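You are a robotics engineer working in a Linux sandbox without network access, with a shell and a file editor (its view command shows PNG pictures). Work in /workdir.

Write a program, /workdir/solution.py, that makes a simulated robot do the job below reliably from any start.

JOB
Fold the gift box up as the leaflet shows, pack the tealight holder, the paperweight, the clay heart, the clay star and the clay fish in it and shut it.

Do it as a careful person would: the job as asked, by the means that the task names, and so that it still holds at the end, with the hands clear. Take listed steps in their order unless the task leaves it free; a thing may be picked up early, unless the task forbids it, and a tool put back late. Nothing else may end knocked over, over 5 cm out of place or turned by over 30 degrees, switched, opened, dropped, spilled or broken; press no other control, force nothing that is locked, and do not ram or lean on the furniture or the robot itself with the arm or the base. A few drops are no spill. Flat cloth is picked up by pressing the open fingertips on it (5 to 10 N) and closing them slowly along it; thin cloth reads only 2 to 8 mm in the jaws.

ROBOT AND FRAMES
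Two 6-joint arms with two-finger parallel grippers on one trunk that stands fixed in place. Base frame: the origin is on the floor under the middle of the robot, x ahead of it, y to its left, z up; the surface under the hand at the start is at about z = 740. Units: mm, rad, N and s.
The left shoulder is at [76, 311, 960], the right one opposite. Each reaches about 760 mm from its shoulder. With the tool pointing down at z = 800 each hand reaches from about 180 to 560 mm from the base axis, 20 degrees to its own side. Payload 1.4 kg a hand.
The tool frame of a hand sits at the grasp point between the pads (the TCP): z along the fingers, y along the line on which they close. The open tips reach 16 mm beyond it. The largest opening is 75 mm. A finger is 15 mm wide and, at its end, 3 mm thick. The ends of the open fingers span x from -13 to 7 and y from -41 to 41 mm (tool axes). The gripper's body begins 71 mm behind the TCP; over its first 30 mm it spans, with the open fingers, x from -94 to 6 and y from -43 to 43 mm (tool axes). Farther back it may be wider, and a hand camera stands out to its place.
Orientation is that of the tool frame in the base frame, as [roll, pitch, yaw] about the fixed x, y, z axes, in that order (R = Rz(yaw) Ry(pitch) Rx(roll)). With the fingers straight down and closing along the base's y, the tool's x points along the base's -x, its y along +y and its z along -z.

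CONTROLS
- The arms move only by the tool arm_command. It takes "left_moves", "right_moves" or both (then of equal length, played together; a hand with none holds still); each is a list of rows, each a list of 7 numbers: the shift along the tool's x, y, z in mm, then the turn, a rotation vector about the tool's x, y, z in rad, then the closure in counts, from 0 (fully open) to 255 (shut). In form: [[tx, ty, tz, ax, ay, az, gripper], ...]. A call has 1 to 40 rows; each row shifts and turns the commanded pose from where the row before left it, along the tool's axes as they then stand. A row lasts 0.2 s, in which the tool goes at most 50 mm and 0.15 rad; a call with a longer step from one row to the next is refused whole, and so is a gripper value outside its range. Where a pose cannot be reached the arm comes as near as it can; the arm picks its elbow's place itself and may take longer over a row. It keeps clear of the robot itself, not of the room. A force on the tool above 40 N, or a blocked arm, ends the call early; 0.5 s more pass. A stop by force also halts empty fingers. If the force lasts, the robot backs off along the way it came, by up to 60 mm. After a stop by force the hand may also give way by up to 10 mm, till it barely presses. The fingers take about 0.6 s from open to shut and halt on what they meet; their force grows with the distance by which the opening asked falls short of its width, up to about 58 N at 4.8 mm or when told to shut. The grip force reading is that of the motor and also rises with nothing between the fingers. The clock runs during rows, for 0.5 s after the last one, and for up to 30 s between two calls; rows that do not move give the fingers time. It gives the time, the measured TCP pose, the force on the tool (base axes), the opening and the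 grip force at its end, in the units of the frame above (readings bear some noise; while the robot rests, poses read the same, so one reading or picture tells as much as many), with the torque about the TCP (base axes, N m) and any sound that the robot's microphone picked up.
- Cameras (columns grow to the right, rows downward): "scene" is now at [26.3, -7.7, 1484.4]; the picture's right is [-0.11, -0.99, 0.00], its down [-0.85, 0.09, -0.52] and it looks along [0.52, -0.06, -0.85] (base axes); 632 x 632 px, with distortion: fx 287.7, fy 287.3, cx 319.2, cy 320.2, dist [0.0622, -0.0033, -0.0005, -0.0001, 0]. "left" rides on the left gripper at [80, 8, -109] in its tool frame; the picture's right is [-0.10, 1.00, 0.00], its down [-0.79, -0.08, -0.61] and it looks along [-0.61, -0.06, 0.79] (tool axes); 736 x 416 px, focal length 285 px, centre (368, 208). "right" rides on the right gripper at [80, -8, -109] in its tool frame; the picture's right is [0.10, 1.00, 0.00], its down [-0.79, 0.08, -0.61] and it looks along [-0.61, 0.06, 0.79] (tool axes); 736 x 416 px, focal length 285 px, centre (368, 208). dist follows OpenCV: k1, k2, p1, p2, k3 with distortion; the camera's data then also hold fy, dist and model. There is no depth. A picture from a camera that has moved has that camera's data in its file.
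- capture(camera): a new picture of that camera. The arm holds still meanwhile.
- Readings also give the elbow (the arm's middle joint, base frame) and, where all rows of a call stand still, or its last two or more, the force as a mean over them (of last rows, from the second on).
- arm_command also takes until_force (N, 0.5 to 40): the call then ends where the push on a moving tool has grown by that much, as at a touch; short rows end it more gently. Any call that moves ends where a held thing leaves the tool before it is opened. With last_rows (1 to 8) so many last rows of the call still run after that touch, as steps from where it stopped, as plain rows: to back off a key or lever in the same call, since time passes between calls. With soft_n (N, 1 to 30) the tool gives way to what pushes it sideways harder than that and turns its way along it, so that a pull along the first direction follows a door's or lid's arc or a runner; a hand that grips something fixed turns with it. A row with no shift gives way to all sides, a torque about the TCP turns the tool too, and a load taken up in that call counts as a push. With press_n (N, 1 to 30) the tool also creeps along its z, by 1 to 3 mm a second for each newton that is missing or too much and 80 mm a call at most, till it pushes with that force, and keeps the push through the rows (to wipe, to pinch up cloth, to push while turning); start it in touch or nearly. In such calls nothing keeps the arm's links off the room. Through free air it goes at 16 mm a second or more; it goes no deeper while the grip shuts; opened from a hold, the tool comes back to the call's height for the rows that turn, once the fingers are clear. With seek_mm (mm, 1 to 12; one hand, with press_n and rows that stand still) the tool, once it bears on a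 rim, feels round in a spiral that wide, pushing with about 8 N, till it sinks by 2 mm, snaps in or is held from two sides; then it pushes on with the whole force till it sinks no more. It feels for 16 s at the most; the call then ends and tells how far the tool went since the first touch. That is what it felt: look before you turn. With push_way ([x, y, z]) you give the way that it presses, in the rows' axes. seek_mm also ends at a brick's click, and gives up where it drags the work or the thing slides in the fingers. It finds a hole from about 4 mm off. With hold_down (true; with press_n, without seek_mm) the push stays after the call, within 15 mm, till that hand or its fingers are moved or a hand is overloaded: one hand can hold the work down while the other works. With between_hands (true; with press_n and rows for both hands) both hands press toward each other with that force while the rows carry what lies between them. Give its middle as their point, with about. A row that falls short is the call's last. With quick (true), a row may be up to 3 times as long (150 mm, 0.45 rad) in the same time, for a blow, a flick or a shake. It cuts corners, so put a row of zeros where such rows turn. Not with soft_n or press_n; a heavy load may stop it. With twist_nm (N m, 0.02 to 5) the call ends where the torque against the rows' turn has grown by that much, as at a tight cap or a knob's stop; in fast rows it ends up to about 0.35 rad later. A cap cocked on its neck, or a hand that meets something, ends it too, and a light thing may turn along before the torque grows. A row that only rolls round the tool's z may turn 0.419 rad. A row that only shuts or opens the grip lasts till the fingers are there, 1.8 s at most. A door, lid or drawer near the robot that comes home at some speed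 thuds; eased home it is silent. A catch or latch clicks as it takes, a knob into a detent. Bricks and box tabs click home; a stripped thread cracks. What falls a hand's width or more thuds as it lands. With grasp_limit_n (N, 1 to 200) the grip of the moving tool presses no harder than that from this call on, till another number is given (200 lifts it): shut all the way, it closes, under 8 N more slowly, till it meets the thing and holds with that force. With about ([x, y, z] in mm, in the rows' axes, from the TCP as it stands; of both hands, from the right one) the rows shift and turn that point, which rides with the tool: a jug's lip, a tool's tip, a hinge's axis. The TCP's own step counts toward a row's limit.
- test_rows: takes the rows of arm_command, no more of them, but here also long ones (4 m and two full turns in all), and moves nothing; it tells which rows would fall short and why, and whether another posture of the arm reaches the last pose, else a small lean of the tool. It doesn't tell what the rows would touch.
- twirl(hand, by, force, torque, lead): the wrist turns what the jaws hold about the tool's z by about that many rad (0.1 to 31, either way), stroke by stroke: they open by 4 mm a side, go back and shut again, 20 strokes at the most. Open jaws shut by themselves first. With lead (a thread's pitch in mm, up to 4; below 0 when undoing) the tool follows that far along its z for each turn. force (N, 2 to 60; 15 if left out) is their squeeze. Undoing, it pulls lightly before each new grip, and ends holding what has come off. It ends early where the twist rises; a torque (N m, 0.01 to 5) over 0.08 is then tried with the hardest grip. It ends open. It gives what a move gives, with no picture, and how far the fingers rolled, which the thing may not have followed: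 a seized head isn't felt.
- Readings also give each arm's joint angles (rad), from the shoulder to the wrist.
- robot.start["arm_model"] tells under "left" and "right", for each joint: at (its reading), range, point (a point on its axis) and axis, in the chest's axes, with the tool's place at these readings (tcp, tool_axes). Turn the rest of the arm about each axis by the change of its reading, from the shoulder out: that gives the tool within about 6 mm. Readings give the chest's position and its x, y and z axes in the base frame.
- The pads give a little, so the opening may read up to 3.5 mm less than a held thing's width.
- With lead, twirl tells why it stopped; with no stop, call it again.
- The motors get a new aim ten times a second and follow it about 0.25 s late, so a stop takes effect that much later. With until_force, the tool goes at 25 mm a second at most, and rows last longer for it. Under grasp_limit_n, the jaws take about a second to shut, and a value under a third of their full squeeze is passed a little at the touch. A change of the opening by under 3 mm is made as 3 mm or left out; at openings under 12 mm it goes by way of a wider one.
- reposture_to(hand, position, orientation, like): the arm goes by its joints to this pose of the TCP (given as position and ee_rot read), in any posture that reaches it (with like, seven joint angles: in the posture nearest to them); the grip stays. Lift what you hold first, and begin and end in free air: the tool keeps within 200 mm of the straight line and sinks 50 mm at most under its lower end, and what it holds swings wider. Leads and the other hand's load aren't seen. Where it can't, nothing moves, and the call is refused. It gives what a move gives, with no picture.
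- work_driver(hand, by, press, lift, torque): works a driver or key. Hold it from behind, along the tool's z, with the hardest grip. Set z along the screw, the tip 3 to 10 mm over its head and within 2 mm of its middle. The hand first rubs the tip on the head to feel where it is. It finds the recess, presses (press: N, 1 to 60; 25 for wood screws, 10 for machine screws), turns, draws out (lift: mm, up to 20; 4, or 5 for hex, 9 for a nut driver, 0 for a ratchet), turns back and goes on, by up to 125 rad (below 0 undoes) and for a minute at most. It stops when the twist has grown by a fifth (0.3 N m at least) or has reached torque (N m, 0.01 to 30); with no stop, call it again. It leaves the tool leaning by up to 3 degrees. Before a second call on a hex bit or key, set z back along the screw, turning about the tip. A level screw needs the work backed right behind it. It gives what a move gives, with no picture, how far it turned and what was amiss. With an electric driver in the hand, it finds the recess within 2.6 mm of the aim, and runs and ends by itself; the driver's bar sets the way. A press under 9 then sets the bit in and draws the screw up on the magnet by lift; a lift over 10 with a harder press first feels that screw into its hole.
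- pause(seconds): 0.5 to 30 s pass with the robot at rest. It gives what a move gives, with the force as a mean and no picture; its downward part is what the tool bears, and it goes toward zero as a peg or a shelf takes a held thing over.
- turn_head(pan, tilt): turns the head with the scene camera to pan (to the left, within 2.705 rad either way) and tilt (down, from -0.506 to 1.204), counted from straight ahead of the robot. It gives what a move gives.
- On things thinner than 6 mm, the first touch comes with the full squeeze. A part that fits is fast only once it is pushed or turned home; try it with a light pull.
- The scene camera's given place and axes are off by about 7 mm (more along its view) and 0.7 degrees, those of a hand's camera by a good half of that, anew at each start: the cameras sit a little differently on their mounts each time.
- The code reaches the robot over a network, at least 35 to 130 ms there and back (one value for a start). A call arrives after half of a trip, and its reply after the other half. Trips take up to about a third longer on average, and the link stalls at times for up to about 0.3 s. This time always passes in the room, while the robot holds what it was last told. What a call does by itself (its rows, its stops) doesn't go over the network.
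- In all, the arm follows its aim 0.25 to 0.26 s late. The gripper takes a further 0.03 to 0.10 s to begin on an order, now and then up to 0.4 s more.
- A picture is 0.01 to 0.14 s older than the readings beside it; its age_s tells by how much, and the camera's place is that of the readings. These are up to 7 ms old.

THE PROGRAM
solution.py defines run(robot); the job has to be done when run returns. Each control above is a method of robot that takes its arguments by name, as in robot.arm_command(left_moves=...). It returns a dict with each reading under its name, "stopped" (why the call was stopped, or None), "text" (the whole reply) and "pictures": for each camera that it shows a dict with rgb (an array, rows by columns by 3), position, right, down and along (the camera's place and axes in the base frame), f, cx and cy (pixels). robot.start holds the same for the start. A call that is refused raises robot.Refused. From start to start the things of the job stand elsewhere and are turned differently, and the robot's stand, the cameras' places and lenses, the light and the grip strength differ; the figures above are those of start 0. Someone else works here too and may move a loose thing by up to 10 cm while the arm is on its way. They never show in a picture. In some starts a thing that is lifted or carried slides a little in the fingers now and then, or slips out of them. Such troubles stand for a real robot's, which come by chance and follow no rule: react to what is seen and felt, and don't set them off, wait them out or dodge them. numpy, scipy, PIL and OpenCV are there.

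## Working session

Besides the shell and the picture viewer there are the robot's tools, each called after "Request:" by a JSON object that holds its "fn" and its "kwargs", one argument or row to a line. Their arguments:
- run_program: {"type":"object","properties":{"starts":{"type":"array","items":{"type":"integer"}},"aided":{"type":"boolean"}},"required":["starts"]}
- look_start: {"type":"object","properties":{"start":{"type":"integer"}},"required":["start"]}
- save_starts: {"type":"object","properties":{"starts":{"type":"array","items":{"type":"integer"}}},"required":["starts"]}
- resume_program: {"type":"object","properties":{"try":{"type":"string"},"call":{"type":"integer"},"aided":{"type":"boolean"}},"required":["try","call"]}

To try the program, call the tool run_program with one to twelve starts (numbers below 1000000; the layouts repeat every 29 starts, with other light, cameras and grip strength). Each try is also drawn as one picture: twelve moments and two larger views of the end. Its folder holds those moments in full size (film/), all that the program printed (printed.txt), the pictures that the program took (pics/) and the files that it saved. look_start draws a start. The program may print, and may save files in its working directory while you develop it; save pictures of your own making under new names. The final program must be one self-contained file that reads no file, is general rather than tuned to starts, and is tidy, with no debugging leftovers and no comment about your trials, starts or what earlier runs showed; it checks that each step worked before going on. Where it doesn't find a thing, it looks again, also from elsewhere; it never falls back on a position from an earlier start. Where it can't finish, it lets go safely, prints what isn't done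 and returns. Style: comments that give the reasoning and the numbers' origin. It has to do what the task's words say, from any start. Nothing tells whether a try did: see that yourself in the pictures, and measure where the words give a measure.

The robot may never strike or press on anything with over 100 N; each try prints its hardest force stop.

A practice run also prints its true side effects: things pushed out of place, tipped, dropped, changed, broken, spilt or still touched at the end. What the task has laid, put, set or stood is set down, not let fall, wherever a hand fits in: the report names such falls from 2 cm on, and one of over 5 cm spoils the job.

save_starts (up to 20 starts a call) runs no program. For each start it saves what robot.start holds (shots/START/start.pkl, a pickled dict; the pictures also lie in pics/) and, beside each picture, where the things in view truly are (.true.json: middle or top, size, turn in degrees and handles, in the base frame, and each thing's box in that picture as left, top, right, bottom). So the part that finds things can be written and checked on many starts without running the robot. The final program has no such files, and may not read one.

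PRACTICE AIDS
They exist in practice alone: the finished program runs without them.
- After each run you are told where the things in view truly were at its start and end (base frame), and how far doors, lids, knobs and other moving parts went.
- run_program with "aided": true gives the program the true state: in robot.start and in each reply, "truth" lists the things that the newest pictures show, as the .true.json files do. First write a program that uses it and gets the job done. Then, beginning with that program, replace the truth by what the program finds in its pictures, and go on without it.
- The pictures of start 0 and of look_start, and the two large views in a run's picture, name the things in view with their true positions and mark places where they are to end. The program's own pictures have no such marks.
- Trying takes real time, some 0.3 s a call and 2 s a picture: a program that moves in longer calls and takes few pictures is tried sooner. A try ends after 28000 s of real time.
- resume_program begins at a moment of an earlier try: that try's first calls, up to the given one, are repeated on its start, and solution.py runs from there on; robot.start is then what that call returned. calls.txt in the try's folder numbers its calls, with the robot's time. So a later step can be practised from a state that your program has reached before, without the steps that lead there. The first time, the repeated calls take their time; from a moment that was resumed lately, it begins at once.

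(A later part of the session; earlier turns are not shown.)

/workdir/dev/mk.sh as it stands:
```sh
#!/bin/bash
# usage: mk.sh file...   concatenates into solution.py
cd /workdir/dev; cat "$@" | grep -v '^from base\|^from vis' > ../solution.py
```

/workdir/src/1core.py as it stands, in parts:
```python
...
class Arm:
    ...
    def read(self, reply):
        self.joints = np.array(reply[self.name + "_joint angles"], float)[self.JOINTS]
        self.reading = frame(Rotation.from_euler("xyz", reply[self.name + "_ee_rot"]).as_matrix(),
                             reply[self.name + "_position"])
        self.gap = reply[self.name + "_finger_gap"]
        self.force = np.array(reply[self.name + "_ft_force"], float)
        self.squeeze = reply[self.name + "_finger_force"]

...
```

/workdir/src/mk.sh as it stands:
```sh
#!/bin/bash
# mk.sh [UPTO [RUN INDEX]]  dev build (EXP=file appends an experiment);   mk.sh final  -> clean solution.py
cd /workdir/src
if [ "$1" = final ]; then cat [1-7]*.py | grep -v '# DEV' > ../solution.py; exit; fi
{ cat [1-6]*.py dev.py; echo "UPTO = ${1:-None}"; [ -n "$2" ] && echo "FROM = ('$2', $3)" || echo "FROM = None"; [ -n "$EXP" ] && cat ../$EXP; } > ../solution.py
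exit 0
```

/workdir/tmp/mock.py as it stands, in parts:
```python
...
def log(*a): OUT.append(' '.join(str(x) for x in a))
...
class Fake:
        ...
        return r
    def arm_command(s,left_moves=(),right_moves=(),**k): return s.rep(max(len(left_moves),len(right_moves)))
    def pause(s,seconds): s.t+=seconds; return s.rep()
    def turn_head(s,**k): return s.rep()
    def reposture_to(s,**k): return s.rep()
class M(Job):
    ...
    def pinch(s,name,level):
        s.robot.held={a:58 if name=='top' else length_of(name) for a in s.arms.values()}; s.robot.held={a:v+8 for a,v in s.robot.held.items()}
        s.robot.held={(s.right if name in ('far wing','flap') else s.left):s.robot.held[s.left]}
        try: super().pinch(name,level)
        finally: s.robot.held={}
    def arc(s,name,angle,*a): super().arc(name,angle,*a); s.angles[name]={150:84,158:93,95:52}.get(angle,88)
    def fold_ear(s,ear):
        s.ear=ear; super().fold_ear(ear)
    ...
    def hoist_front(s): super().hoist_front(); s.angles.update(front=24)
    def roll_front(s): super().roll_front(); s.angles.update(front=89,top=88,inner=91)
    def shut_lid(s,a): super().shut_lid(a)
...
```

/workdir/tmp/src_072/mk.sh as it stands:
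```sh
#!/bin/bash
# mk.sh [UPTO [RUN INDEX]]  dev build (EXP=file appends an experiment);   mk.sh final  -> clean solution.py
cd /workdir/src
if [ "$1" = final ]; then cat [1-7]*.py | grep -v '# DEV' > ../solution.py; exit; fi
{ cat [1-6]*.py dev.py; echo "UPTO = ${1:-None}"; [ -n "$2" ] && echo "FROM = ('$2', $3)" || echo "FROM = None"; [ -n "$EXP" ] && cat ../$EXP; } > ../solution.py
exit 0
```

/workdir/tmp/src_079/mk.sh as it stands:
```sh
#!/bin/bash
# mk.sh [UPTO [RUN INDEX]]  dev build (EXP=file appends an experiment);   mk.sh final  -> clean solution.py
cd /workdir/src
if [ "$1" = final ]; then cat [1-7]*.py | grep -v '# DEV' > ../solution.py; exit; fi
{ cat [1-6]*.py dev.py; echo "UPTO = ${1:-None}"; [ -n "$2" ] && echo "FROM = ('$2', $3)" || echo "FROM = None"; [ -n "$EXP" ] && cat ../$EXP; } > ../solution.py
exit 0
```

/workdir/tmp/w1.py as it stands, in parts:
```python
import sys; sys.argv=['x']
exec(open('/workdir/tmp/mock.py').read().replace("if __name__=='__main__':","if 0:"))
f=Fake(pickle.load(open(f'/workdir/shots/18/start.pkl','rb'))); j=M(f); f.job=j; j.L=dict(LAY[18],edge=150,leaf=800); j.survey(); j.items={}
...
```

```bash
cd /workdir && python - <<'E'
s=open('tmp/mock.py').read()
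s=s.replace("""        try: super().pinch(name,level)
        finally: s.robot.held={}
""","""        try: super().pinch(name,level)
        finally: s.robot.held={}
        s.angles[name]=9
""")
s=s.replace("s.angles.update(front=89,top=88,inner=91)","s.angles.update(front=89,top=88,inner=91); s.clicked=True")
s=s.replace("    def arm_command(s,left_moves=(),right_moves=(),**k): return","    def arm_command(s,left_moves=(),right_moves=(),**k):\n        assert max(len(left_moves),len(right_moves))<=40\n        if k.get('grasp_limit_n')==9: log('  rows',len(left_moves),len(right_moves))\n        return")
open('tmp/mock.py','w').write(s)
E
(timeout 550 python tmp/mock.py v 15 > tmp/m15.txt 2>&1 &) ; timeout 550 python tmp/mock.py v 22 > tmp/m22.txt 2>&1; sleep 5; grep -v follow tmp/m22.txt | cut -c1-170; grep -v follow tmp/m15.txt | cut -c1-150 | grep -v '  item\|held\|down\|plan'
```

```text
22 (349.0, 9.0, 6.0) 173.0 529 OK t 1092 cpu 65
    == 0 find the blank t 0 calls 0 cpu 0 near 0
    == 1 find the left arm's errors t 4 calls 1 cpu 1 near 125
    == 2 find the right arm's errors t 49 calls 12 cpu 2 near 245
    == 3 look at the blank t 95 calls 23 cpu 4 near 252
    == 4 slide the blank into reach t 95 calls 23 cpu 4 near 999
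      SLIDE [377.  10.]
    == 5 fold the near side up t 116 calls 33 cpu 6 near 312
      plan left 13.2 11.9 [ 0.1 -0.2 -1. ] (28, array([ 24.8, -55. ,   2.7]))
      rows 25 0
      rows 5 0
      plan left 25.2 20.0 [ 0.1 -0.4 -0.9] (30, array([ 19.9, -27.7,   3.3]))
    == 6 fold the far side up t 192 calls 58 cpu 9 near 38
      plan left -7.6 -14.2 [-0.1 -0.3 -0.9]
      SLIDE [353.  10.]
      plan left 13.7 10.9 [-0.1 -0.2 -1. ] (30, array([-28.3, -20.3,   3.4]))
      rows 39 0
      plan left 21.0 20.0 [-0.1 -0.4 -0.9] (30, array([-50. , -22.6,   4.4]))
    == 7 fold the near front ear in t 291 calls 91 cpu 16 near 30
      plan left 14.6 12.3 [ 0.1  0.  -1. ] (30, array([   2.7, -195.3,    3.5]))
    == 8 fold the far front ear in t 324 calls 99 cpu 17 near 86
      plan left 38.6 20.0 [-0.1 -0.4 -0.9] (30, array([   2.7, -195.3,    3.5]))
    == 9 fold the near back ear in t 358 calls 107 cpu 18 near 33
      plan right 14.6 10.1 [ 0.1 -0.  -1. ] (30, array([  2.8, 107.7,   4.7]))
    == 10 fold the far back ear in t 392 calls 115 cpu 19 near 43
      plan right 24.4 20.0 [-0.1  0.2 -1. ] (30, array([ -0.1, 112. ,   2.7]))
    == 11 roll the front wall t 428 calls 123 cpu 20 near 49
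      plan left 43.9 20.0 [ 0.  -0.1 -1. ] (30, array([  4.8, -47.6,   3.3]))
      rows 25 0
      rows 5 0
      plan left 43.2 20.0 [ 0.  -0.7 -0.7] (30, array([ -7.9, 112.1,   5.6]))
      plan left 43.8 20.0 [ 0.  -0.5 -0.9] (30, array([  2.7, -40.7,   4.7]))
      plan left 29.3 20.0 [ 0.  0. -1.] (25, array([  4.8, -47.6,   3.3]))
      plan left 44.4 20.0 [ 0.  -0.5 -0.9] (30, array([  4.2, -42.7,   5.4]))
    == 12 fold the far wing up t 619 calls 203 cpu 25 near 26
      plan right 24.8 20.0 [-0.1  0.2 -1. ] (11, array([ -30.2, -167.4,    3.3]))
      rows 0 40
      rows 0 1
      plan right 19.8 18.8 [-0.2  0.5 -0.8] (30, array([ -33. , -174.7,    4.8]))
    == 13 fold the near wing up t 691 calls 227 cpu 29 near 10
      plan left -4.6 -6.1 [ 0.1 -0.4 -0.9]
      SLIDE [377.  10.]
      plan left 19.0 13.9 [ 0.1 -0.5 -0.8] (30, array([  14.8, -265. ,    2.7]))
      rows 39 0
      plan left 19.0 17.7 [ 0.2 -0.4 -0.9] (30, array([  14.8, -265. ,    2.7]))
    == 14 fold the flap up t 787 calls 260 cpu 36 near 37
      plan right 49.6 20.0 [ 0.   0.1 -1. ] (30, array([   5.2, -160. ,    4.4]))
      rows 0 25
      rows 0 5
      plan right 51.0 20.0 [ 0.   0.1 -1. ] (30, array([   5.2, -160. ,    4.4]))
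    == 15 pack the clay fish t 858 calls 280 cpu 39 near 36
      item clay fish left [635. 208. 740.] [0. 0. 0.] 0.97 37 30 [ 0.4 -0.6 -0.7] 
      held 36.95044644839602 10 [0. 0. 0.]
      down 36.95044644839602 [ 0. -0.  0.]
      SHIFT clay fish [635. 208.] -> [377. -23.] tilt 48
    == 16 pack the tealight holder t 883 calls 289 cpu 44 near 361
      item tealight holder right [ 384. -489.  740.] [0. 0. 0.] 0.99 56 43 [ 0.  0. -1.] 
      held 55.94051348109886 10 [ 0. -0.  0.]
      down 55.94051348109886 [0. 0. 0.]
      SHIFT tealight holder [ 384. -489.] -> [326. -32.] tilt 0
    == 17 pack the paperweight t 908 calls 298 cpu 49 near 359
      item paperweight right [ 482. -448.  740.] [0. 0. 0.] 1.0 50 26 [ 0.  0. -1.] 
      held 50.41518916603811 10 [ 0. -0.  0.]
      down 50.41518916603811 [0. 0. 0.]
      SHIFT paperweight [ 482. -448.] -> [427. -32.] tilt 0
    == 18 pack the clay heart t 937 calls 308 cpu 53 near 370
      item clay heart left [223. 355. 740.] [0. 0. 0.] 1.06 46 15 [-0.1 -0.2 -1. ] 
      held 45.70645547326991 10 [0. 0. 0.]
      down 45.70645547326991 [ 0. -0.  0.]
      SHIFT clay heart [223. 355.] -> [327.  40.] tilt 15
    == 19 pack the clay star t 961 calls 317 cpu 58 near 358
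      item clay star left [296. 278. 740.] [0. 0. 0.] 1.0 47 30 [ 0.  0. -1.] 
      held 47.11483905601784 10 [ 0. -0.  0.]
      down 47.11483905601784 [ 0. -0.  0.]
      SHIFT clay star [296. 278.] -> [427.  40.] tilt 0
    == 20 shut the box t 989 calls 327 cpu 63 near 375
      plan right 30.9 20.0 [ 0.4  0.5 -0.8] (16, array([ 2.8, 16.1,  5.4]))
```

```bash
cd /workdir && sleep 20; grep -v follow tmp/m15.txt | cut -c1-150 | grep -v '  item\|held\|down\|plan'
```

```text
15 (484.0, 75.0, -8.0) 279.0 667 OK t 1088 cpu 72
    == 0 find the blank t 0 calls 0 cpu 0 near 0
    == 1 find the left arm's errors t 2 calls 1 cpu 1 near 605
    == 2 find the right arm's errors t 52 calls 12 cpu 2 near 276
    == 3 look at the blank t 102 calls 24 cpu 4 near 273
    == 4 slide the blank into reach t 102 calls 24 cpu 4 near 999
      SLIDE [382.  10.]
    == 5 fold the near side up t 127 calls 34 cpu 7 near 312
      rows 25 0
      rows 5 0
    == 6 fold the far side up t 203 calls 59 cpu 10 near 39
      rows 40 0
      rows 1 0
    == 7 fold the near front ear in t 281 calls 83 cpu 14 near 30
    == 8 fold the far front ear in t 314 calls 91 cpu 15 near 87
    == 9 fold the near back ear in t 349 calls 99 cpu 16 near 33
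    == 10 fold the far back ear in t 382 calls 107 cpu 17 near 43
    == 11 roll the front wall t 420 calls 115 cpu 18 near 65
      rows 25 0
      rows 5 0
    == 12 fold the far wing up t 615 calls 195 cpu 23 near 29
      rows 0 40
      rows 0 1
    == 13 fold the near wing up t 686 calls 219 cpu 27 near 17
      rows 39 0
    == 14 fold the flap up t 761 calls 242 cpu 30 near 35
      rows 0 25
      rows 0 5
    == 15 pack the clay fish t 832 calls 262 cpu 33 near 36
      rake clay fish [768. 234. 740.] 15.058578234435942 [ 0.8 -0.4 -0.5]
      SLIDE rake clay fish
      SHIFT clay fish [698.3 240.5] -> [382. -23.] tilt 48
    == 16 pack the tealight holder t 883 calls 276 cpu 42 near 267
      SHIFT tealight holder [ 413. -497.] -> [331. -32.] tilt 0
    == 17 pack the paperweight t 908 calls 285 cpu 46 near 360
      SHIFT paperweight [ 643. -338.] -> [432. -32.] tilt 35
    == 18 pack the clay heart t 933 calls 294 cpu 52 near 358
      SHIFT clay heart [421. 387.] -> [332.  40.] tilt 0
    == 19 pack the clay star t 958 calls 303 cpu 56 near 363
      SHIFT clay star [701. 327.] -> [430.  52.] tilt 48
    == 20 shut the box t 984 calls 312 cpu 70 near 340
```

```bash
cd /workdir && src/mk.sh && python -c "import ast;ast.parse(open('solution.py').read())"
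```

```text
(no output)
```

Request:
{"fn": "run_program", "kwargs": {
  "starts": [290,293,294,295,300,302,305,306,309,310,312,317],
  "aided": true
}}

```text
start 290: the program ran to its end; ended at 1767 s after 602 calls; force stops 0; side effects: none; picture: runs/080_start290/film.png
truly, at the start (base frame, mm): gift box middle [453.0, 62.0, 741.0], turned 161.0 degrees; tealight holder middle [493.0, -417.0, 749.0], turned -13.0 degrees; gift box inside top [452.0, 61.0, 743.0], turned 161.0 degrees; paperweight middle [516.0, -304.0, 749.0], turned 109.0 degrees; clay heart middle [504.0, 336.0, 748.0], turned 65.0 degrees; clay star middle [642.0, 40.0, 748.0], turned 112.0 degrees; clay fish middle [680.0, 167.0, 748.0], turned -72.0 degrees; gift box right lid wing middle [275.0, -112.0, 741.0], turned to 0.0 degrees (shut 90.0, open 0.0); gift box lid middle [382.0, -145.0, 741.0], turned to 0.0 degrees (shut 90.0, open 0.0); gift box right back ear middle [301.0, -4.0, 741.0], turned to 0.0 degrees (shut 90.0, open 0.0); gift box back wall middle [416.0, -44.0, 741.0], turned to -0.0 degrees (shut 90.0, open 0.0); gift box lid flap middle [348.0, -242.0, 741.0], turned to 0.0 degrees (shut 90.0, open 0.0); gift box right side middle [337.0, 102.0, 741.0], turned to 0.0 degrees (shut 90.0, open 0.0); gift box right front ear middle [374.0, 208.0, 741.0], turned to -0.0 degrees (shut 90.0, open 0.0); gift box left lid wing middle [486.0, -185.0, 741.0], turned to 0.0 degrees (shut 90.0, open 0.0); gift box left back ear middle [532.0, -83.0, 741.0], turned to 0.0 degrees (shut 90.0, open 0.0)
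truly, at the end (base frame, mm): clay heart middle [334.0, 47.0, 751.0], turned 4.0 degrees; gift box wall top middle [385.0, 104.0, 793.0], turned to 89.5 degrees (shut 90.0, open 0.0); gift box front wall middle [385.0, 108.0, 767.0], turned to 89.5 degrees (shut 90.0, open 0.0); gift box inner wall middle [385.0, 101.0, 767.0], turned to 90.9 degrees (shut 90.0, open 0.0)
truly, parts that move: gift box right lid wing turns from 90 (shut) to 0 (open) degrees: 0 at the start, -0.4 to 94.2 on the way, 94.1 at the end; gift box lid turns from 90 (shut) to 0 (open) degrees: 0 at the start, -0.9 to 93.5 on the way, 93.5 at the end; gift box right back ear turns from 90 (shut) to 0 (open) degrees: 0 at the start, -27.5 to 161.3 on the way, 89.5 at the end; gift box back wall turns from 90 (shut) to 0 (open) degrees: -0 at the start, -1.6 to 90.5 on the way, 87.6 at the end; gift box lid flap turns from 90 (shut) to 0 (open) degrees: 0 at the start, -0.1 to 97.2 on the way, 85.1 at the end; gift box right side turns from 90 (shut) to 0 (open) degrees: 0 at the start, -0.2 to 146 on the way, 89.4 at the end; gift box right front ear turns from 90 (shut) to 0 (open) degrees: -0 at the start, -27.5 to 147 on the way, 89.6 at the end; gift box left lid wing turns from 90 (shut) to 0 (open) degrees: 0 at the start, 0 to 162.5 on the way, 94.5 at the end

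start 293: the program ran to its end; ended at 1738 s after 606 calls; force stops 0; side effects: none; picture: runs/080_start293/film.png
truly, at the start (base frame, mm): gift box middle [435.0, 96.0, 741.0], turned -157.0 degrees; tealight holder middle [533.0, -295.0, 749.0], turned 38.0 degrees; gift box inside top [436.0, 95.0, 743.0], turned -157.0 degrees; paperweight middle [293.0, -335.0, 749.0], turned -45.0 degrees; clay heart middle [433.0, 447.0, 748.0], turned -18.0 degrees; clay star middle [331.0, 348.0, 748.0], turned 175.0 degrees; clay fish middle [546.0, 384.0, 748.0], turned -92.0 degrees; gift box inner wall middle [369.0, 252.0, 741.0], turned to -0.0 degrees (shut 90.0, open 0.0); gift box wall top middle [380.0, 226.0, 741.0], turned to -0.0 degrees (shut 90.0, open 0.0); gift box front wall middle [391.0, 199.0, 741.0], turned to -0.0 degrees (shut 90.0, open 0.0); gift box left front ear middle [503.0, 248.0, 741.0], turned to -0.0 degrees (shut 90.0, open 0.0); gift box right front ear middle [279.0, 152.0, 741.0], turned to -0.0 degrees (shut 90.0, open 0.0); gift box left side middle [548.0, 144.0, 741.0], turned to 0.0 degrees (shut 90.0, open 0.0); gift box right side middle [323.0, 48.0, 741.0], turned to 0.0 degrees (shut 90.0, open 0.0); gift box right lid wing middle [420.0, -152.0, 741.0], turned to 0.0 degrees (shut 90.0, open 0.0); gift box back wall middle [480.0, -7.0, 741.0], turned to -0.0 degrees (shut 90.0, open 0.0)
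truly, at the end (base frame, mm): gift box middle [385.0, 5.0, 741.0], turned 180.0 degrees; tealight holder middle [333.0, -35.0, 752.0], turned 78.0 degrees; gift box inside top [385.0, 4.0, 743.0], turned 180.0 degrees; paperweight middle [431.0, -37.0, 752.0], turned 124.0 degrees; clay heart middle [332.0, 36.0, 751.0], turned -87.0 degrees; clay star middle [432.0, 39.0, 751.0], turned 46.0 degrees; clay fish middle [384.0, -25.0, 751.0], turned 89.0 degrees; gift box lid middle [384.0, -94.0, 859.0], turned to 54.7 degrees (shut 90.0, open 0.0); gift box wall top middle [385.0, 89.0, 792.0], turned to 94.6 degrees (shut 90.0, open 0.0); gift box right lid wing middle [293.0, -74.0, 858.0], turned to 92.2 degrees (shut 90.0, open 0.0); gift box lid flap middle [384.0, -69.0, 959.0], turned to -0.7 degrees (shut 90.0, open 0.0); gift box front wall middle [385.0, 92.0, 767.0], turned to 89.5 degrees (shut 90.0, open 0.0)
truly, parts that move: gift box inner wall turns from 90 (shut) to 0 (open) degrees: -0 at the start, -0 to 106.2 on the way, 84.6 at the end; gift box wall top turns from 90 (shut) to 0 (open) degrees: -0 at the start, -0.2 to 147.1 on the way, 94.6 at the end; gift box front wall turns from 90 (shut) to 0 (open) degrees: -0 at the start, -0.1 to 91.1 on the way, 89.5 at the end; gift box left front ear turns from 90 (shut) to 0 (open) degrees: -0 at the start, -13.9 to 147.7 on the way, 89.6 at the end; gift box right front ear turns from 90 (shut) to 0 (open) degrees: -0 at the start, -24.9 to 147.2 on the way, 89.6 at the end; gift box left side turns from 90 (shut) to 0 (open) degrees: 0 at the start, 0 to 141.3 on the way, 89.5 at the end; gift box right side turns from 90 (shut) to 0 (open) degrees: 0 at the start, 0 to 145.1 on the way, 89.3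 at the end; gift box right lid wing turns from 90 (shut) to 0 (open) degrees: 0 at the start, 0 to 158.1 on the way, 92.2 at the end

start 294: the program ran to its end; ended at 1781 s after 655 calls; force stops 0; side effects: none; picture: runs/080_start294/film.png
truly, at the start (base frame, mm): gift box middle [480.0, 117.0, 741.0], turned -157.0 degrees; tealight holder middle [457.0, -325.0, 749.0], turned -98.0 degrees; gift box inside top [480.0, 116.0, 743.0], turned -157.0 degrees; paperweight middle [730.0, -304.0, 749.0], turned -57.0 degrees; clay heart middle [419.0, 468.0, 748.0], turned -175.0 degrees; clay star middle [625.0, 493.0, 748.0], turned -19.0 degrees; clay fish middle [490.0, 379.0, 748.0], turned -22.0 degrees; gift box right side middle [367.0, 69.0, 741.0], turned to 0.0 degrees (shut 90.0, open 0.0); gift box right back ear middle [412.0, -34.0, 741.0], turned to 0.0 degrees (shut 90.0, open 0.0); gift box right front ear middle [323.0, 172.0, 741.0], turned to -0.0 degrees (shut 90.0, open 0.0); gift box right lid wing middle [465.0, -131.0, 741.0], turned to 0.0 degrees (shut 90.0, open 0.0); gift box back wall middle [524.0, 14.0, 741.0], turned to -0.0 degrees (shut 90.0, open 0.0); gift box front wall middle [435.0, 220.0, 741.0], turned to -0.0 degrees (shut 90.0, open 0.0); gift box wall top middle [424.0, 247.0, 741.0], turned to -0.0 degrees (shut 90.0, open 0.0); gift box lid middle [566.0, -84.0, 741.0], turned to 0.0 degrees (shut 90.0, open 0.0); gift box inner wall middle [413.0, 273.0, 741.0], turned to -0.0 degrees (shut 90.0, open 0.0)
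truly, at the end (base frame, mm): clay star middle [494.0, 170.0, 751.0], turned -5.0 degrees; gift box wall top middle [445.0, 222.0, 792.0], turned to 95.2 degrees (shut 90.0, open 0.0); gift box lid flap middle [445.0, 212.0, 812.0], turned to 89.4 degrees (shut 90.0, open 0.0); gift box front wall middle [445.0, 226.0, 767.0], turned to 89.5 degrees (shut 90.0, open 0.0); gift box inner wall middle [445.0, 219.0, 767.0], turned to 84.9 degrees (shut 90.0, open 0.0); gift box right lid wing middle [357.0, 131.0, 794.0], turned to 88.7 degrees (shut 90.0, open 0.0); gift box right side middle [353.0, 134.0, 767.0], turned to 89.8 degrees (shut 90.0, open 0.0); gift box lid middle [450.0, 128.0, 813.0], turned to 79.4 degrees (shut 90.0, open 0.0)
truly, parts that move: gift box right side turns from 90 (shut) to 0 (open) degrees: 0 at the start, 0 to 145.8 on the way, 89.8 at the end; gift box right back ear turns from 90 (shut) to 0 (open) degrees: 0 at the start, -26.8 to 161.1 on the way, 89.4 at the end; gift box right front ear turns from 90 (shut) to 0 (open) degrees: -0 at the start, -26.8 to 147.3 on the way, 89.6 at the end; gift box right lid wing turns from 90 (shut) to 0 (open) degrees: 0 at the start, 0 to 153.3 on the way, 88.7 at the end; gift box back wall turns from 90 (shut) to 0 (open) degrees: -0 at the start, -1.6 to 90.5 on the way, 86.2 at the end; gift box front wall turns from 90 (shut) to 0 (open) degrees: -0 at the start, -0.1 to 90.8 on the way, 89.5 at the end; gift box wall top turns from 90 (shut) to 0 (open) degrees: -0 at the start, -0.2 to 145.7 on the way, 95.2 at the end; gift box lid turns from 90 (shut) to 0 (open) degrees: 0 at the start, -0.9 to 79.6 on the way, 79.4 at the end

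start 295: the program ran to its end; ended at 1408 s after 499 calls; force stops 1, the hardest at 40 N; side effects: none; picture: runs/080_start295/film.png
truly, at the start (base frame, mm): gift box middle [403.0, 32.0, 741.0], turned 168.0 degrees; tealight holder middle [416.0, -411.0, 749.0], turned 24.0 degrees; gift box inside top [403.0, 30.0, 743.0], turned 168.0 degrees; paperweight middle [269.0, -363.0, 749.0], turned 143.0 degrees; clay heart middle [280.0, 313.0, 748.0], turned 90.0 degrees; clay star middle [439.0, 317.0, 748.0], turned 133.0 degrees; clay fish middle [221.0, 392.0, 748.0], turned -80.0 degrees; gift box right front ear middle [306.0, 167.0, 741.0], turned to -0.0 degrees (shut 90.0, open 0.0); gift box inner wall middle [437.0, 198.0, 741.0], turned to -0.0 degrees (shut 90.0, open 0.0); gift box wall top middle [432.0, 170.0, 741.0], turned to -0.0 degrees (shut 90.0, open 0.0); gift box front wall middle [426.0, 142.0, 741.0], turned to -0.0 degrees (shut 90.0, open 0.0); gift box right side middle [283.0, 57.0, 741.0], turned to 0.0 degrees (shut 90.0, open 0.0); gift box lid flap middle [338.0, -283.0, 741.0], turned to 0.0 degrees (shut 90.0, open 0.0); gift box left front ear middle [545.0, 117.0, 741.0], turned to -0.0 degrees (shut 90.0, open 0.0); gift box right back ear middle [261.0, -53.0, 741.0], turned to 0.0 degrees (shut 90.0, open 0.0); gift box left side middle [523.0, 7.0, 741.0], turned to 0.0 degrees (shut 90.0, open 0.0)
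truly, at the end (base frame, mm): gift box middle [383.0, 53.0, 741.0], turned 180.0 degrees; clay star middle [431.0, 82.0, 751.0], turned -6.0 degrees; gift box wall top middle [383.0, 137.0, 792.0], turned to 93.0 degrees (shut 90.0, open 0.0); gift box front wall middle [383.0, 140.0, 767.0], turned to 89.5 degrees (shut 90.0, open 0.0); gift box inner wall middle [383.0, 133.0, 767.0], turned to 87.0 degrees (shut 90.0, open 0.0)
truly, parts that move: gift box right front ear turns from 90 (shut) to 0 (open) degrees: -0 at the start, -24.7 to 147.1 on the way, 89.6 at the end; gift box inner wall turns from 90 (shut) to 0 (open) degrees: -0 at the start, -0 to 108.8 on the way, 87 at the end; gift box wall top turns from 90 (shut) to 0 (open) degrees: -0 at the start, -0.2 to 145.4 on the way, 93 at the end; gift box front wall turns from 90 (shut) to 0 (open) degrees: -0 at the start, -0 to 90.9 on the way, 89.5 at the end; gift box right side turns from 90 (shut) to 0 (open) degrees: 0 at the start, 0 to 145 on the way, 89.4 at the end; gift box lid flap turns from 90 (shut) to 0 (open) degrees: 0 at the start, 0 to 98.5 on the way, 84.2 at the end; gift box left front ear turns from 90 (shut) to 0 (open) degrees: -0 at the start, -15.2 to 147.1 on the way, 89.6 at the end; gift box right back ear turns from 90 (shut) to 0 (open) degrees: 0 at the start, -24.7 to 160.9 on the way, 89.5 at the end

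start 300: the program ran to its end; ended at 1472 s after 513 calls; force stops 0; side effects: none; picture: runs/080_start300/film.png
truly, at the start (base frame, mm): gift box middle [439.0, 125.0, 741.0], turned 154.0 degrees; tealight holder middle [750.0, -305.0, 749.0], turned 3.0 degrees; gift box inside top [438.0, 124.0, 743.0], turned 154.0 degrees; paperweight middle [434.0, -492.0, 749.0], turned -91.0 degrees; clay heart middle [341.0, 372.0, 748.0], turned -44.0 degrees; clay star middle [695.0, 285.0, 748.0], turned -36.0 degrees; clay fish middle [444.0, 429.0, 748.0], turned -167.0 degrees; gift box right side middle [329.0, 178.0, 741.0], turned to 0.0 degrees (shut 90.0, open 0.0); gift box right front ear middle [378.0, 280.0, 741.0], turned to -0.0 degrees (shut 90.0, open 0.0); gift box right back ear middle [281.0, 77.0, 741.0], turned to 0.0 degrees (shut 90.0, open 0.0); gift box front wall middle [488.0, 227.0, 741.0], turned to -0.0 degrees (shut 90.0, open 0.0); gift box back wall middle [391.0, 24.0, 741.0], turned to -0.0 degrees (shut 90.0, open 0.0); gift box wall top middle [500.0, 253.0, 741.0], turned to -0.0 degrees (shut 90.0, open 0.0); gift box inner wall middle [512.0, 278.0, 741.0], turned to -0.0 degrees (shut 90.0, open 0.0); gift box left side middle [549.0, 73.0, 741.0], turned to 0.0 degrees (shut 90.0, open 0.0); gift box right lid wing middle [242.0, -27.0, 741.0], turned to 0.0 degrees (shut 90.0, open 0.0)
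truly, at the end (base frame, mm): clay star middle [432.0, 90.0, 751.0], turned 30.0 degrees; gift box wall top middle [379.0, 141.0, 792.0], turned to 93.2 degrees (shut 90.0, open 0.0); gift box front wall middle [379.0, 144.0, 767.0], turned to 89.5 degrees (shut 90.0, open 0.0); gift box inner wall middle [380.0, 137.0, 767.0], turned to 86.5 degrees (shut 90.0, open 0.0)
truly, parts that move: gift box right side turns from 90 (shut) to 0 (open) degrees: 0 at the start, 0 to 145.2 on the way, 89.7 at the end; gift box right front ear turns from 90 (shut) to 0 (open) degrees: -0 at the start, -25.3 to 146.7 on the way, 89.6 at the end; gift box right back ear turns from 90 (shut) to 0 (open) degrees: 0 at the start, -25.3 to 161.4 on the way, 89.5 at the end; gift box front wall turns from 90 (shut) to 0 (open) degrees: -0 at the start, -0.1 to 90.7 on the way, 89.5 at the end; gift box back wall turns from 90 (shut) to 0 (open) degrees: -0 at the start, -2.7 to 90.5 on the way, 87.7 at the end; gift box wall top turns from 90 (shut) to 0 (open) degrees: -0 at the start, -0.2 to 144.7 on the way, 93.2 at the end; gift box inner wall turns from 90 (shut) to 0 (open) degrees: -0 at the start, -0 to 93.7 on the way, 86.5 at the end; gift box left side turns from 90 (shut) to 0 (open) degrees: 0 at the start, 0 to 144 on the way, 89.4 at the end

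start 302: the program ran to its end; ended at 1380 s after 493 calls; force stops 0; side effects: none; picture: runs/080_start302/film.png
truly, at the start (base frame, mm): gift box middle [362.0, -25.0, 741.0], turned 154.0 degrees; tealight holder middle [570.0, -477.0, 749.0], turned 93.0 degrees; gift box inside top [361.0, -27.0, 743.0], turned 154.0 degrees; paperweight middle [304.0, -454.0, 749.0], turned -45.0 degrees; clay heart middle [541.0, 249.0, 748.0], turned 134.0 degrees; clay star middle [244.0, 341.0, 748.0], turned 65.0 degrees; clay fish middle [352.0, 371.0, 748.0], turned 173.0 degrees; gift box lid flap middle [219.0, -314.0, 741.0], turned to 0.0 degrees (shut 90.0, open 0.0); gift box right front ear middle [302.0, 130.0, 741.0], turned to -0.0 degrees (shut 90.0, open 0.0); gift box wall top middle [424.0, 102.0, 741.0], turned to -0.0 degrees (shut 90.0, open 0.0); gift box right side middle [252.0, 29.0, 741.0], turned to 0.0 degrees (shut 90.0, open 0.0); gift box front wall middle [411.0, 76.0, 741.0], turned to -0.0 degrees (shut 90.0, open 0.0); gift box inner wall middle [437.0, 127.0, 741.0], turned to -0.0 degrees (shut 90.0, open 0.0); gift box left lid wing middle [363.0, -274.0, 741.0], turned to 0.0 degrees (shut 90.0, open 0.0); gift box lid middle [265.0, -222.0, 741.0], turned to 0.0 degrees (shut 90.0, open 0.0); gift box right back ear middle [203.0, -71.0, 741.0], turned to 0.0 degrees (shut 90.0, open 0.0)
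truly, at the end (base frame, mm): clay star middle [425.0, 67.0, 751.0], turned -144.0 degrees; gift box wall top middle [376.0, 120.0, 792.0], turned to 92.0 degrees (shut 90.0, open 0.0); gift box front wall middle [376.0, 124.0, 767.0], turned to 89.5 degrees (shut 90.0, open 0.0); gift box inner wall middle [376.0, 117.0, 767.0], turned to 88.5 degrees (shut 90.0, open 0.0)
truly, parts that move: gift box lid flap turns from 90 (shut) to 0 (open) degrees: 0 at the start, 0 to 96.9 on the way, 83.6 at the end; gift box right front ear turns from 90 (shut) to 0 (open) degrees: -0 at the start, -18.9 to 147.2 on the way, 89.6 at the end; gift box wall top turns from 90 (shut) to 0 (open) degrees: -0 at the start, -0.2 to 142.8 on the way, 92 at the end; gift box right side turns from 90 (shut) to 0 (open) degrees: 0 at the start, 0 to 142.9 on the way, 89 at the end; gift box front wall turns from 90 (shut) to 0 (open) degrees: -0 at the start, -0.1 to 90.7 on the way, 89.5 at the end; gift box inner wall turns from 90 (shut) to 0 (open) degrees: -0 at the start, -0 to 108.7 on the way, 88.5 at the end; gift box left lid wing turns from 90 (shut) to 0 (open) degrees: 0 at the start, 0 to 162.1 on the way, 94.1 at the end; gift box lid turns from 90 (shut) to 0 (open) degrees: 0 at the start, -0.9 to 94.7 on the way, 94.7 at the end

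start 305: the program ran to its end; ended at 32 s after 11 calls; force stops 0; side effects: none; picture: runs/080_start305/film.png
truly, at the start (base frame, mm): gift box middle [484.0, 75.0, 741.0], turned 172.0 degrees; tealight holder middle [413.0, -497.0, 749.0], turned 97.0 degrees; gift box inside top [484.0, 74.0, 743.0], turned 172.0 degrees; paperweight middle [643.0, -338.0, 749.0], turned -160.0 degrees; clay heart middle [421.0, 387.0, 748.0], turned 126.0 degrees; clay star middle [701.0, 327.0, 748.0], turned 129.0 degrees; clay fish middle [768.0, 234.0, 748.0], turned -109.0 degrees; gift box lid flap middle [438.0, -243.0, 741.0], turned to 0.0 degrees (shut 90.0, open 0.0); gift box right front ear middle [379.0, 204.0, 741.0], turned to -0.0 degrees (shut 90.0, open 0.0); gift box right lid wing middle [342.0, -129.0, 741.0], turned to 0.0 degrees (shut 90.0, open 0.0); gift box lid middle [453.0, -142.0, 741.0], turned to 0.0 degrees (shut 90.0, open 0.0); gift box inner wall middle [508.0, 243.0, 741.0], turned to -0.0 degrees (shut 90.0, open 0.0)
truly, at the end (base frame, mm): gift box middle [484.0, 75.0, 741.0], turned 172.0 degrees; tealight holder middle [413.0, -497.0, 749.0], turned 97.0 degrees; gift box inside top [484.0, 74.0, 743.0], turned 172.0 degrees; paperweight middle [643.0, -338.0, 749.0], turned -160.0 degrees; clay heart middle [421.0, 387.0, 748.0], turned 126.0 degrees; clay star middle [701.0, 327.0, 748.0], turned 129.0 degrees; clay fish middle [768.0, 234.0, 748.0], turned -109.0 degrees; gift box front wall middle [500.0, 187.0, 741.0], turned to -0.0 degrees (shut 90.0, open 0.0); gift box right front ear middle [379.0, 204.0, 741.0], turned to -0.0 degrees (shut 90.0, open 0.0); gift box wall top middle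 [504.0, 215.0, 741.0], turned to -0.0 degrees (shut 90.0, open 0.0); gift box inner wall middle [508.0, 243.0, 741.0], turned to -0.0 degrees (shut 90.0, open 0.0); gift box right side middle [363.0, 93.0, 741.0], turned to 0.0 degrees (shut 90.0, open 0.0); gift box left front ear middle [621.0, 169.0, 741.0], turned to -0.0 degrees (shut 90.0, open 0.0); gift box left side middle [605.0, 58.0, 741.0], turned to 0.0 degrees (shut 90.0, open 0.0); gift box back wall middle [468.0, -36.0, 741.0], turned to -0.0 degrees (shut 90.0, open 0.0); gift box right back ear middle [347.0, -18.0, 741.0], turned to 0.0 degrees (shut 90.0, open 0.0)
truly, parts that move: gift box lid flap turns from 90 (shut) to 0 (open) degrees: 0 at the start, 0 to 0 on the way, 0 at the end; gift box right front ear turns from 90 (shut) to 0 (open) degrees: -0 at the start, -0 to -0 on the way, -0 at the end; gift box right lid wing turns from 90 (shut) to 0 (open) degrees: 0 at the start, 0 to 0 on the way, 0 at the end; gift box lid turns from 90 (shut) to 0 (open) degrees: 0 at the start, 0 to 0 on the way, 0 at the end; gift box inner wall turns from 90 (shut) to 0 (open) degrees: -0 at the start, -0 to -0 on the way, -0 at the end; gift box wall top turns from 90 (shut) to 0 (open) degrees: -0 at the start, -0 to -0 on the way, -0 at the end; gift box front wall turns from 90 (shut) to 0 (open) degrees: -0 at the start, -0 to -0 on the way, -0 at the end; gift box right back ear turns from 90 (shut) to 0 (open) degrees: 0 at the start, 0 to 0 on the way, 0 at the end

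start 306: the program ran to its end; ended at 1488 s after 525 calls; force stops 0; side effects: none; picture: runs/080_start306/film.png
truly, at the start (base frame, mm): gift box middle [438.0, 121.0, 741.0], turned -164.0 degrees; tealight holder middle [461.0, -410.0, 749.0], turned -71.0 degrees; gift box inside top [438.0, 119.0, 743.0], turned -164.0 degrees; paperweight middle [573.0, -332.0, 749.0], turned 30.0 degrees; clay heart middle [710.0, 403.0, 748.0], turned -126.0 degrees; clay star middle [346.0, 411.0, 748.0], turned -91.0 degrees; clay fish middle [583.0, 325.0, 748.0], turned 161.0 degrees; gift box inner wall middle [390.0, 284.0, 741.0], turned to -0.0 degrees (shut 90.0, open 0.0); gift box wall top middle [398.0, 256.0, 741.0], turned to -0.0 degrees (shut 90.0, open 0.0); gift box right lid wing middle [393.0, -124.0, 741.0], turned to 0.0 degrees (shut 90.0, open 0.0); gift box front wall middle [406.0, 229.0, 741.0], turned to -0.0 degrees (shut 90.0, open 0.0); gift box lid flap middle [528.0, -188.0, 741.0], turned to 0.0 degrees (shut 90.0, open 0.0); gift box right front ear middle [289.0, 195.0, 741.0], turned to -0.0 degrees (shut 90.0, open 0.0); gift box left front ear middle [523.0, 263.0, 741.0], turned to -0.0 degrees (shut 90.0, open 0.0)
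truly, at the end (base frame, mm): gift box middle [426.0, 24.0, 741.0], turned -177.0 degrees; tealight holder middle [371.0, -21.0, 752.0], turned -17.0 degrees; gift box inside top [426.0, 23.0, 743.0], turned -177.0 degrees; paperweight middle [470.0, -16.0, 752.0], turned -7.0 degrees; clay heart middle [390.0, 49.0, 751.0], turned -125.0 degrees; clay star middle [477.0, 63.0, 751.0], turned 112.0 degrees; clay fish middle [419.0, -2.0, 751.0], turned 89.0 degrees; gift box right lid wing middle [338.0, -62.0, 859.0], turned to 91.3 degrees (shut 90.0, open 0.0); gift box lid middle [431.0, -77.0, 860.0], turned to 53.6 degrees (shut 90.0, open 0.0)
truly, parts that move: gift box inner wall turns from 90 (shut) to 0 (open) degrees: -0 at the start, -0 to 109 on the way, 85.8 at the end; gift box wall top turns from 90 (shut) to 0 (open) degrees: -0 at the start, -0.2 to 142.4 on the way, 93.4 at the end; gift box right lid wing turns from 90 (shut) to 0 (open) degrees: 0 at the start, 0 to 156.3 on the way, 91.3 at the end; gift box front wall turns from 90 (shut) to 0 (open) degrees: -0 at the start, -0.1 to 90.8 on the way, 89.5 at the end; gift box lid flap turns from 90 (shut) to 0 (open) degrees: 0 at the start, -2.7 to 97.3 on the way, 13.3 at the end; gift box right front ear turns from 90 (shut) to 0 (open) degrees: -0 at the start, -21.2 to 147.1 on the way, 89.6 at the end; gift box left front ear turns from 90 (shut) to 0 (open) degrees: -0 at the start, -27.9 to 146.8 on the way, 89.6 at the end; gift box right side turns from 90 (shut) to 0 (open) degrees: 0 at the start, 0 to 143.8 on the way, 88.9 at the end

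start 309: the program ran to its end; ended at 1372 s after 481 calls; force stops 0; side effects: none; picture: runs/080_start309/film.png
truly, at the start (base frame, mm): gift box middle [442.0, 10.0, 741.0], turned -172.0 degrees; tealight holder middle [539.0, -443.0, 749.0], turned -73.0 degrees; gift box inside top [443.0, 8.0, 743.0], turned -172.0 degrees; paperweight middle [371.0, -439.0, 749.0], turned -78.0 degrees; clay heart middle [316.0, 271.0, 748.0], turned -161.0 degrees; clay star middle [740.0, 274.0, 748.0], turned -146.0 degrees; clay fish middle [551.0, 265.0, 748.0], turned -42.0 degrees; gift box lid flap middle [486.0, -309.0, 741.0], turned to 0.0 degrees (shut 90.0, open 0.0); gift box right lid wing middle [361.0, -226.0, 741.0], turned to 0.0 degrees (shut 90.0, open 0.0); gift box lid middle [472.0, -208.0, 741.0], turned to 0.0 degrees (shut 90.0, open 0.0); gift box inner wall middle [420.0, 178.0, 741.0], turned to -0.0 degrees (shut 90.0, open 0.0); gift box wall top middle [424.0, 150.0, 741.0], turned to -0.0 degrees (shut 90.0, open 0.0); gift box right front ear middle [306.0, 105.0, 741.0], turned to -0.0 degrees (shut 90.0, open 0.0)
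truly, at the end (base frame, mm): gift box middle [385.0, 15.0, 741.0], turned -179.0 degrees; tealight holder middle [335.0, -28.0, 752.0], turned 77.0 degrees; gift box inside top [385.0, 13.0, 743.0], turned -179.0 degrees; paperweight middle [431.0, -29.0, 752.0], turned 103.0 degrees; clay heart middle [335.0, 49.0, 751.0], turned 170.0 degrees; clay star middle [430.0, 21.0, 751.0], turned -93.0 degrees; clay fish middle [383.0, -20.0, 751.0], turned -90.0 degrees; gift box lid middle [388.0, -87.0, 860.0], turned to 53.5 degrees (shut 90.0, open 0.0); gift box right lid wing middle [296.0, -69.0, 859.0], turned to 92.1 degrees (shut 90.0, open 0.0); gift box wall top middle [383.0, 99.0, 792.0], turned to 92.2 degrees (shut 90.0, open 0.0); gift box front wall middle [383.0, 102.0, 767.0], turned to 89.4 degrees (shut 90.0, open 0.0); gift box lid flap middle [387.0, -58.0, 958.0], turned to 16.1 degrees (shut 90.0, open 0.0)
truly, parts that move: gift box lid flap turns from 90 (shut) to 0 (open) degrees: 0 at the start, -2.2 to 92.3 on the way, 16.1 at the end; gift box right lid wing turns from 90 (shut) to 0 (open) degrees: 0 at the start, 0 to 156.4 on the way, 92.1 at the end; gift box lid turns from 90 (shut) to 0 (open) degrees: 0 at the start, -0.7 to 89.9 on the way, 53.5 at the end; gift box inner wall turns from 90 (shut) to 0 (open) degrees: -0 at the start, -0 to 106.6 on the way, 87 at the end; gift box wall top turns from 90 (shut) to 0 (open) degrees: -0 at the start, -0.2 to 141.5 on the way, 92.2 at the end; gift box right front ear turns from 90 (shut) to 0 (open) degrees: -0 at the start, -23.4 to 147.1 on the way, 89.6 at the end; gift box right back ear turns from 90 (shut) to 0 (open) degrees: 0 at the start, -23.4 to 161.4 on the way,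 90 at the end; gift box front wall turns from 90 (shut) to 0 (open) degrees: -0 at the start, -0.1 to 90.7 on the way, 89.4 at the end

start 310: the program ran to its end; ended at 1500 s after 521 calls; force stops 0; side effects: none; picture: runs/080_start310/film.png
truly, at the start (base frame, mm): gift box middle [471.0, 10.0, 741.0], turned -177.0 degrees; tealight holder middle [374.0, -436.0, 749.0], turned -5.0 degrees; gift box inside top [471.0, 8.0, 743.0], turned -177.0 degrees; paperweight middle [628.0, -410.0, 749.0], turned 0.0 degrees; clay heart middle [577.0, 281.0, 748.0], turned -18.0 degrees; clay star middle [382.0, 244.0, 748.0], turned -1.0 degrees; clay fish middle [749.0, 169.0, 748.0], turned 42.0 degrees; gift box right back ear middle [354.0, -107.0, 741.0], turned to 0.0 degrees (shut 90.0, open 0.0); gift box right lid wing middle [369.0, -217.0, 741.0], turned to 0.0 degrees (shut 90.0, open 0.0); gift box right side middle [349.0, 5.0, 741.0], turned to 0.0 degrees (shut 90.0, open 0.0); gift box back wall middle [476.0, -102.0, 741.0], turned to -0.0 degrees (shut 90.0, open 0.0); gift box lid middle [480.0, -209.0, 741.0], turned to 0.0 degrees (shut 90.0, open 0.0); gift box lid flap middle [485.0, -311.0, 741.0], turned to 0.0 degrees (shut 90.0, open 0.0); gift box right front ear middle [344.0, 117.0, 741.0], turned to -0.0 degrees (shut 90.0, open 0.0); gift box left lid wing middle [592.0, -207.0, 741.0], turned to 0.0 degrees (shut 90.0, open 0.0); gift box left back ear middle [598.0, -96.0, 741.0], turned to 0.0 degrees (shut 90.0, open 0.0)
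truly, at the end (base frame, mm): gift box middle [392.0, 18.0, 741.0], turned 178.0 degrees; tealight holder middle [341.0, -24.0, 752.0], turned 54.0 degrees; gift box inside top [392.0, 16.0, 743.0], turned 178.0 degrees; paperweight middle [438.0, -28.0, 752.0], turned 0.0 degrees; clay heart middle [343.0, 51.0, 751.0], turned 11.0 degrees; clay star middle [446.0, 49.0, 751.0], turned -99.0 degrees; clay fish middle [391.0, -4.0, 751.0], turned -81.0 degrees; gift box lid middle [389.0, -82.0, 860.0], turned to 54.5 degrees (shut 90.0, open 0.0); gift box right lid wing middle [298.0, -59.0, 858.0], turned to 90.6 degrees (shut 90.0, open 0.0); gift box lid flap middle [390.0, -57.0, 959.0], turned to -0.8 degrees (shut 90.0, open 0.0); gift box wall top middle [395.0, 101.0, 792.0], turned to 90.8 degrees (shut 90.0, open 0.0)
truly, parts that move: gift box right back ear turns from 90 (shut) to 0 (open) degrees: 0 at the start, -21.5 to 161.8 on the way, 89.4 at the end; gift box right lid wing turns from 90 (shut) to 0 (open) degrees: 0 at the start, -0.2 to 154.8 on the way, 90.6 at the end; gift box right side turns from 90 (shut) to 0 (open) degrees: 0 at the start, -0.1 to 143.9 on the way, 88.9 at the end; gift box back wall turns from 90 (shut) to 0 (open) degrees: -0 at the start, -2.4 to 90.5 on the way, 86.5 at the end; gift box lid turns from 90 (shut) to 0 (open) degrees: 0 at the start, -1 to 92 on the way, 54.5 at the end; gift box lid flap turns from 90 (shut) to 0 (open) degrees: 0 at the start, -27.1 to 94 on the way, -0.8 at the end; gift box right front ear turns from 90 (shut) to 0 (open) degrees: -0 at the start, -21.6 to 147.2 on the way, 89.6 at the end; gift box left lid wing turns from 90 (shut) to 0 (open) degrees: 0 at the start, 0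 to 164 on the way, 95.9 at the end

start 312: the program ran to its end; ended at 1469 s after 505 calls; force stops 0; side effects: none; picture: runs/080_start312/film.png
truly, at the start (base frame, mm): gift box middle [349.0, 9.0, 741.0], turned -174.0 degrees; tealight holder middle [384.0, -489.0, 749.0], turned 94.0 degrees; gift box inside top [349.0, 7.0, 743.0], turned -174.0 degrees; paperweight middle [482.0, -448.0, 749.0], turned 83.0 degrees; clay heart middle [223.0, 355.0, 748.0], turned 31.0 degrees; clay star middle [296.0, 278.0, 748.0], turned 166.0 degrees; clay fish middle [635.0, 208.0, 748.0], turned -89.0 degrees; gift box front wall middle [338.0, 121.0, 741.0], turned to -0.0 degrees (shut 90.0, open 0.0); gift box lid middle [370.0, -209.0, 741.0], turned to 0.0 degrees (shut 90.0, open 0.0); gift box wall top middle [335.0, 150.0, 741.0], turned to -0.0 degrees (shut 90.0, open 0.0); gift box inner wall middle [332.0, 178.0, 741.0], turned to -0.0 degrees (shut 90.0, open 0.0); gift box back wall middle [359.0, -103.0, 741.0], turned to -0.0 degrees (shut 90.0, open 0.0); gift box right front ear middle [216.0, 109.0, 741.0], turned to -0.0 degrees (shut 90.0, open 0.0); gift box right lid wing middle [259.0, -223.0, 741.0], turned to 0.0 degrees (shut 90.0, open 0.0); gift box right back ear middle [238.0, -114.0, 741.0], turned to 0.0 degrees (shut 90.0, open 0.0); gift box lid flap middle [380.0, -311.0, 741.0], turned to 0.0 degrees (shut 90.0, open 0.0)
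truly, at the end (base frame, mm): gift box middle [376.0, 67.0, 741.0], turned -176.0 degrees; gift box inside top [376.0, 66.0, 743.0], turned -176.0 degrees; paperweight middle [425.0, 25.0, 752.0], turned -94.0 degrees; clay heart middle [323.0, 90.0, 751.0], turned -65.0 degrees; clay star middle [421.0, 105.0, 751.0], turned 47.0 degrees; clay fish middle [378.0, 32.0, 751.0], turned -88.0 degrees; gift box wall top middle [370.0, 151.0, 792.0], turned to 91.6 degrees (shut 90.0, open 0.0); gift box front wall middle [370.0, 154.0, 767.0], turned to 89.5 degrees (shut 90.0, open 0.0); gift box inner wall middle [370.0, 147.0, 767.0], turned to 88.9 degrees (shut 90.0, open 0.0)
truly, parts that move: gift box front wall turns from 90 (shut) to 0 (open) degrees: -0 at the start, -0.1 to 90.6 on the way, 89.5 at the end; gift box lid turns from 90 (shut) to 0 (open) degrees: 0 at the start, -0.8 to 93.9 on the way, 93.9 at the end; gift box wall top turns from 90 (shut) to 0 (open) degrees: -0 at the start, -0.2 to 132.5 on the way, 91.6 at the end; gift box inner wall turns from 90 (shut) to 0 (open) degrees: -0 at the start, -0 to 108 on the way, 88.9 at the end; gift box back wall turns from 90 (shut) to 0 (open) degrees: -0 at the start, -1.4 to 90.5 on the way, 87.6 at the end; gift box right front ear turns from 90 (shut) to 0 (open) degrees: -0 at the start, -21.1 to 147 on the way, 89.6 at the end; gift box right lid wing turns from 90 (shut) to 0 (open) degrees: 0 at the start, 0 to 151.1 on the way, 89.4 at the end; gift box right back ear turns from 90 (shut) to 0 (open) degrees: 0 at the start, -21 to 161.4 on the way, 89.4 at the end

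start 317: the program ran to its end; ended at 1465 s after 534 calls; force stops 0; side effects: none; picture: runs/080_start317/film.png
truly, at the start (base frame, mm): gift box middle [512.0, 111.0, 741.0], turned -176.0 degrees; tealight holder middle [490.0, -317.0, 749.0], turned 129.0 degrees; gift box inside top [512.0, 110.0, 743.0], turned -176.0 degrees; paperweight middle [690.0, -273.0, 749.0], turned -85.0 degrees; clay heart middle [464.0, 346.0, 748.0], turned 1.0 degrees; clay star middle [344.0, 324.0, 748.0], turned -153.0 degrees; clay fish middle [616.0, 400.0, 748.0], turned 12.0 degrees; gift box right front ear middle [383.0, 216.0, 741.0], turned to -0.0 degrees (shut 90.0, open 0.0); gift box right lid wing middle [414.0, -118.0, 741.0], turned to 0.0 degrees (shut 90.0, open 0.0); gift box right back ear middle [397.0, -8.0, 741.0], turned to 0.0 degrees (shut 90.0, open 0.0); gift box wall top middle [503.0, 252.0, 741.0], turned to -0.0 degrees (shut 90.0, open 0.0); gift box right side middle [390.0, 103.0, 741.0], turned to 0.0 degrees (shut 90.0, open 0.0); gift box front wall middle [504.0, 223.0, 741.0], turned to -0.0 degrees (shut 90.0, open 0.0); gift box inner wall middle [501.0, 280.0, 741.0], turned to -0.0 degrees (shut 90.0, open 0.0); gift box lid middle [526.0, -108.0, 741.0], turned to 0.0 degrees (shut 90.0, open 0.0); gift box back wall middle [519.0, -1.0, 741.0], turned to -0.0 degrees (shut 90.0, open 0.0)
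truly, at the end (base frame, mm): gift box middle [431.0, 54.0, 741.0], turned -179.0 degrees; tealight holder middle [380.0, 9.0, 752.0], turned 162.0 degrees; paperweight middle [476.0, 16.0, 752.0], turned -133.0 degrees; clay heart middle [378.0, 82.0, 751.0], turned -37.0 degrees; clay star middle [476.0, 89.0, 751.0], turned 69.0 degrees; clay fish middle [427.0, 24.0, 751.0], turned -84.0 degrees; gift box wall top middle [430.0, 138.0, 793.0], turned to 85.4 degrees (shut 90.0, open 0.0); gift box front wall middle [430.0, 141.0, 767.0], turned to 89.5 degrees (shut 90.0, open 0.0); gift box inner wall middle [430.0, 134.0, 768.0], turned to 94.5 degrees (shut 90.0, open 0.0)
truly, parts that move: gift box right front ear turns from 90 (shut) to 0 (open) degrees: -0 at the start, -10.6 to 147.3 on the way, 89.6 at the end; gift box right lid wing turns from 90 (shut) to 0 (open) degrees: 0 at the start, -0.9 to 155.2 on the way, 90.4 at the end; gift box right back ear turns from 90 (shut) to 0 (open) degrees: 0 at the start, -10.6 to 161.5 on the way, 89.7 at the end; gift box wall top turns from 90 (shut) to 0 (open) degrees: -0 at the start, -0.2 to 140.4 on the way, 85.4 at the end; gift box right side turns from 90 (shut) to 0 (open) degrees: 0 at the start, -0.2 to 139.7 on the way, 88.8 at the end; gift box front wall turns from 90 (shut) to 0 (open) degrees: -0 at the start, -0.1 to 91.1 on the way, 89.5 at the end; gift box inner wall turns from 90 (shut) to 0 (open) degrees: -0 at the start, -0 to 109.1 on the way, 94.5 at the end; gift box lid turns from 90 (shut) to 0 (open) degrees: 0 at the start, -1 to 93.9 on the way, 93.9 at the end
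```

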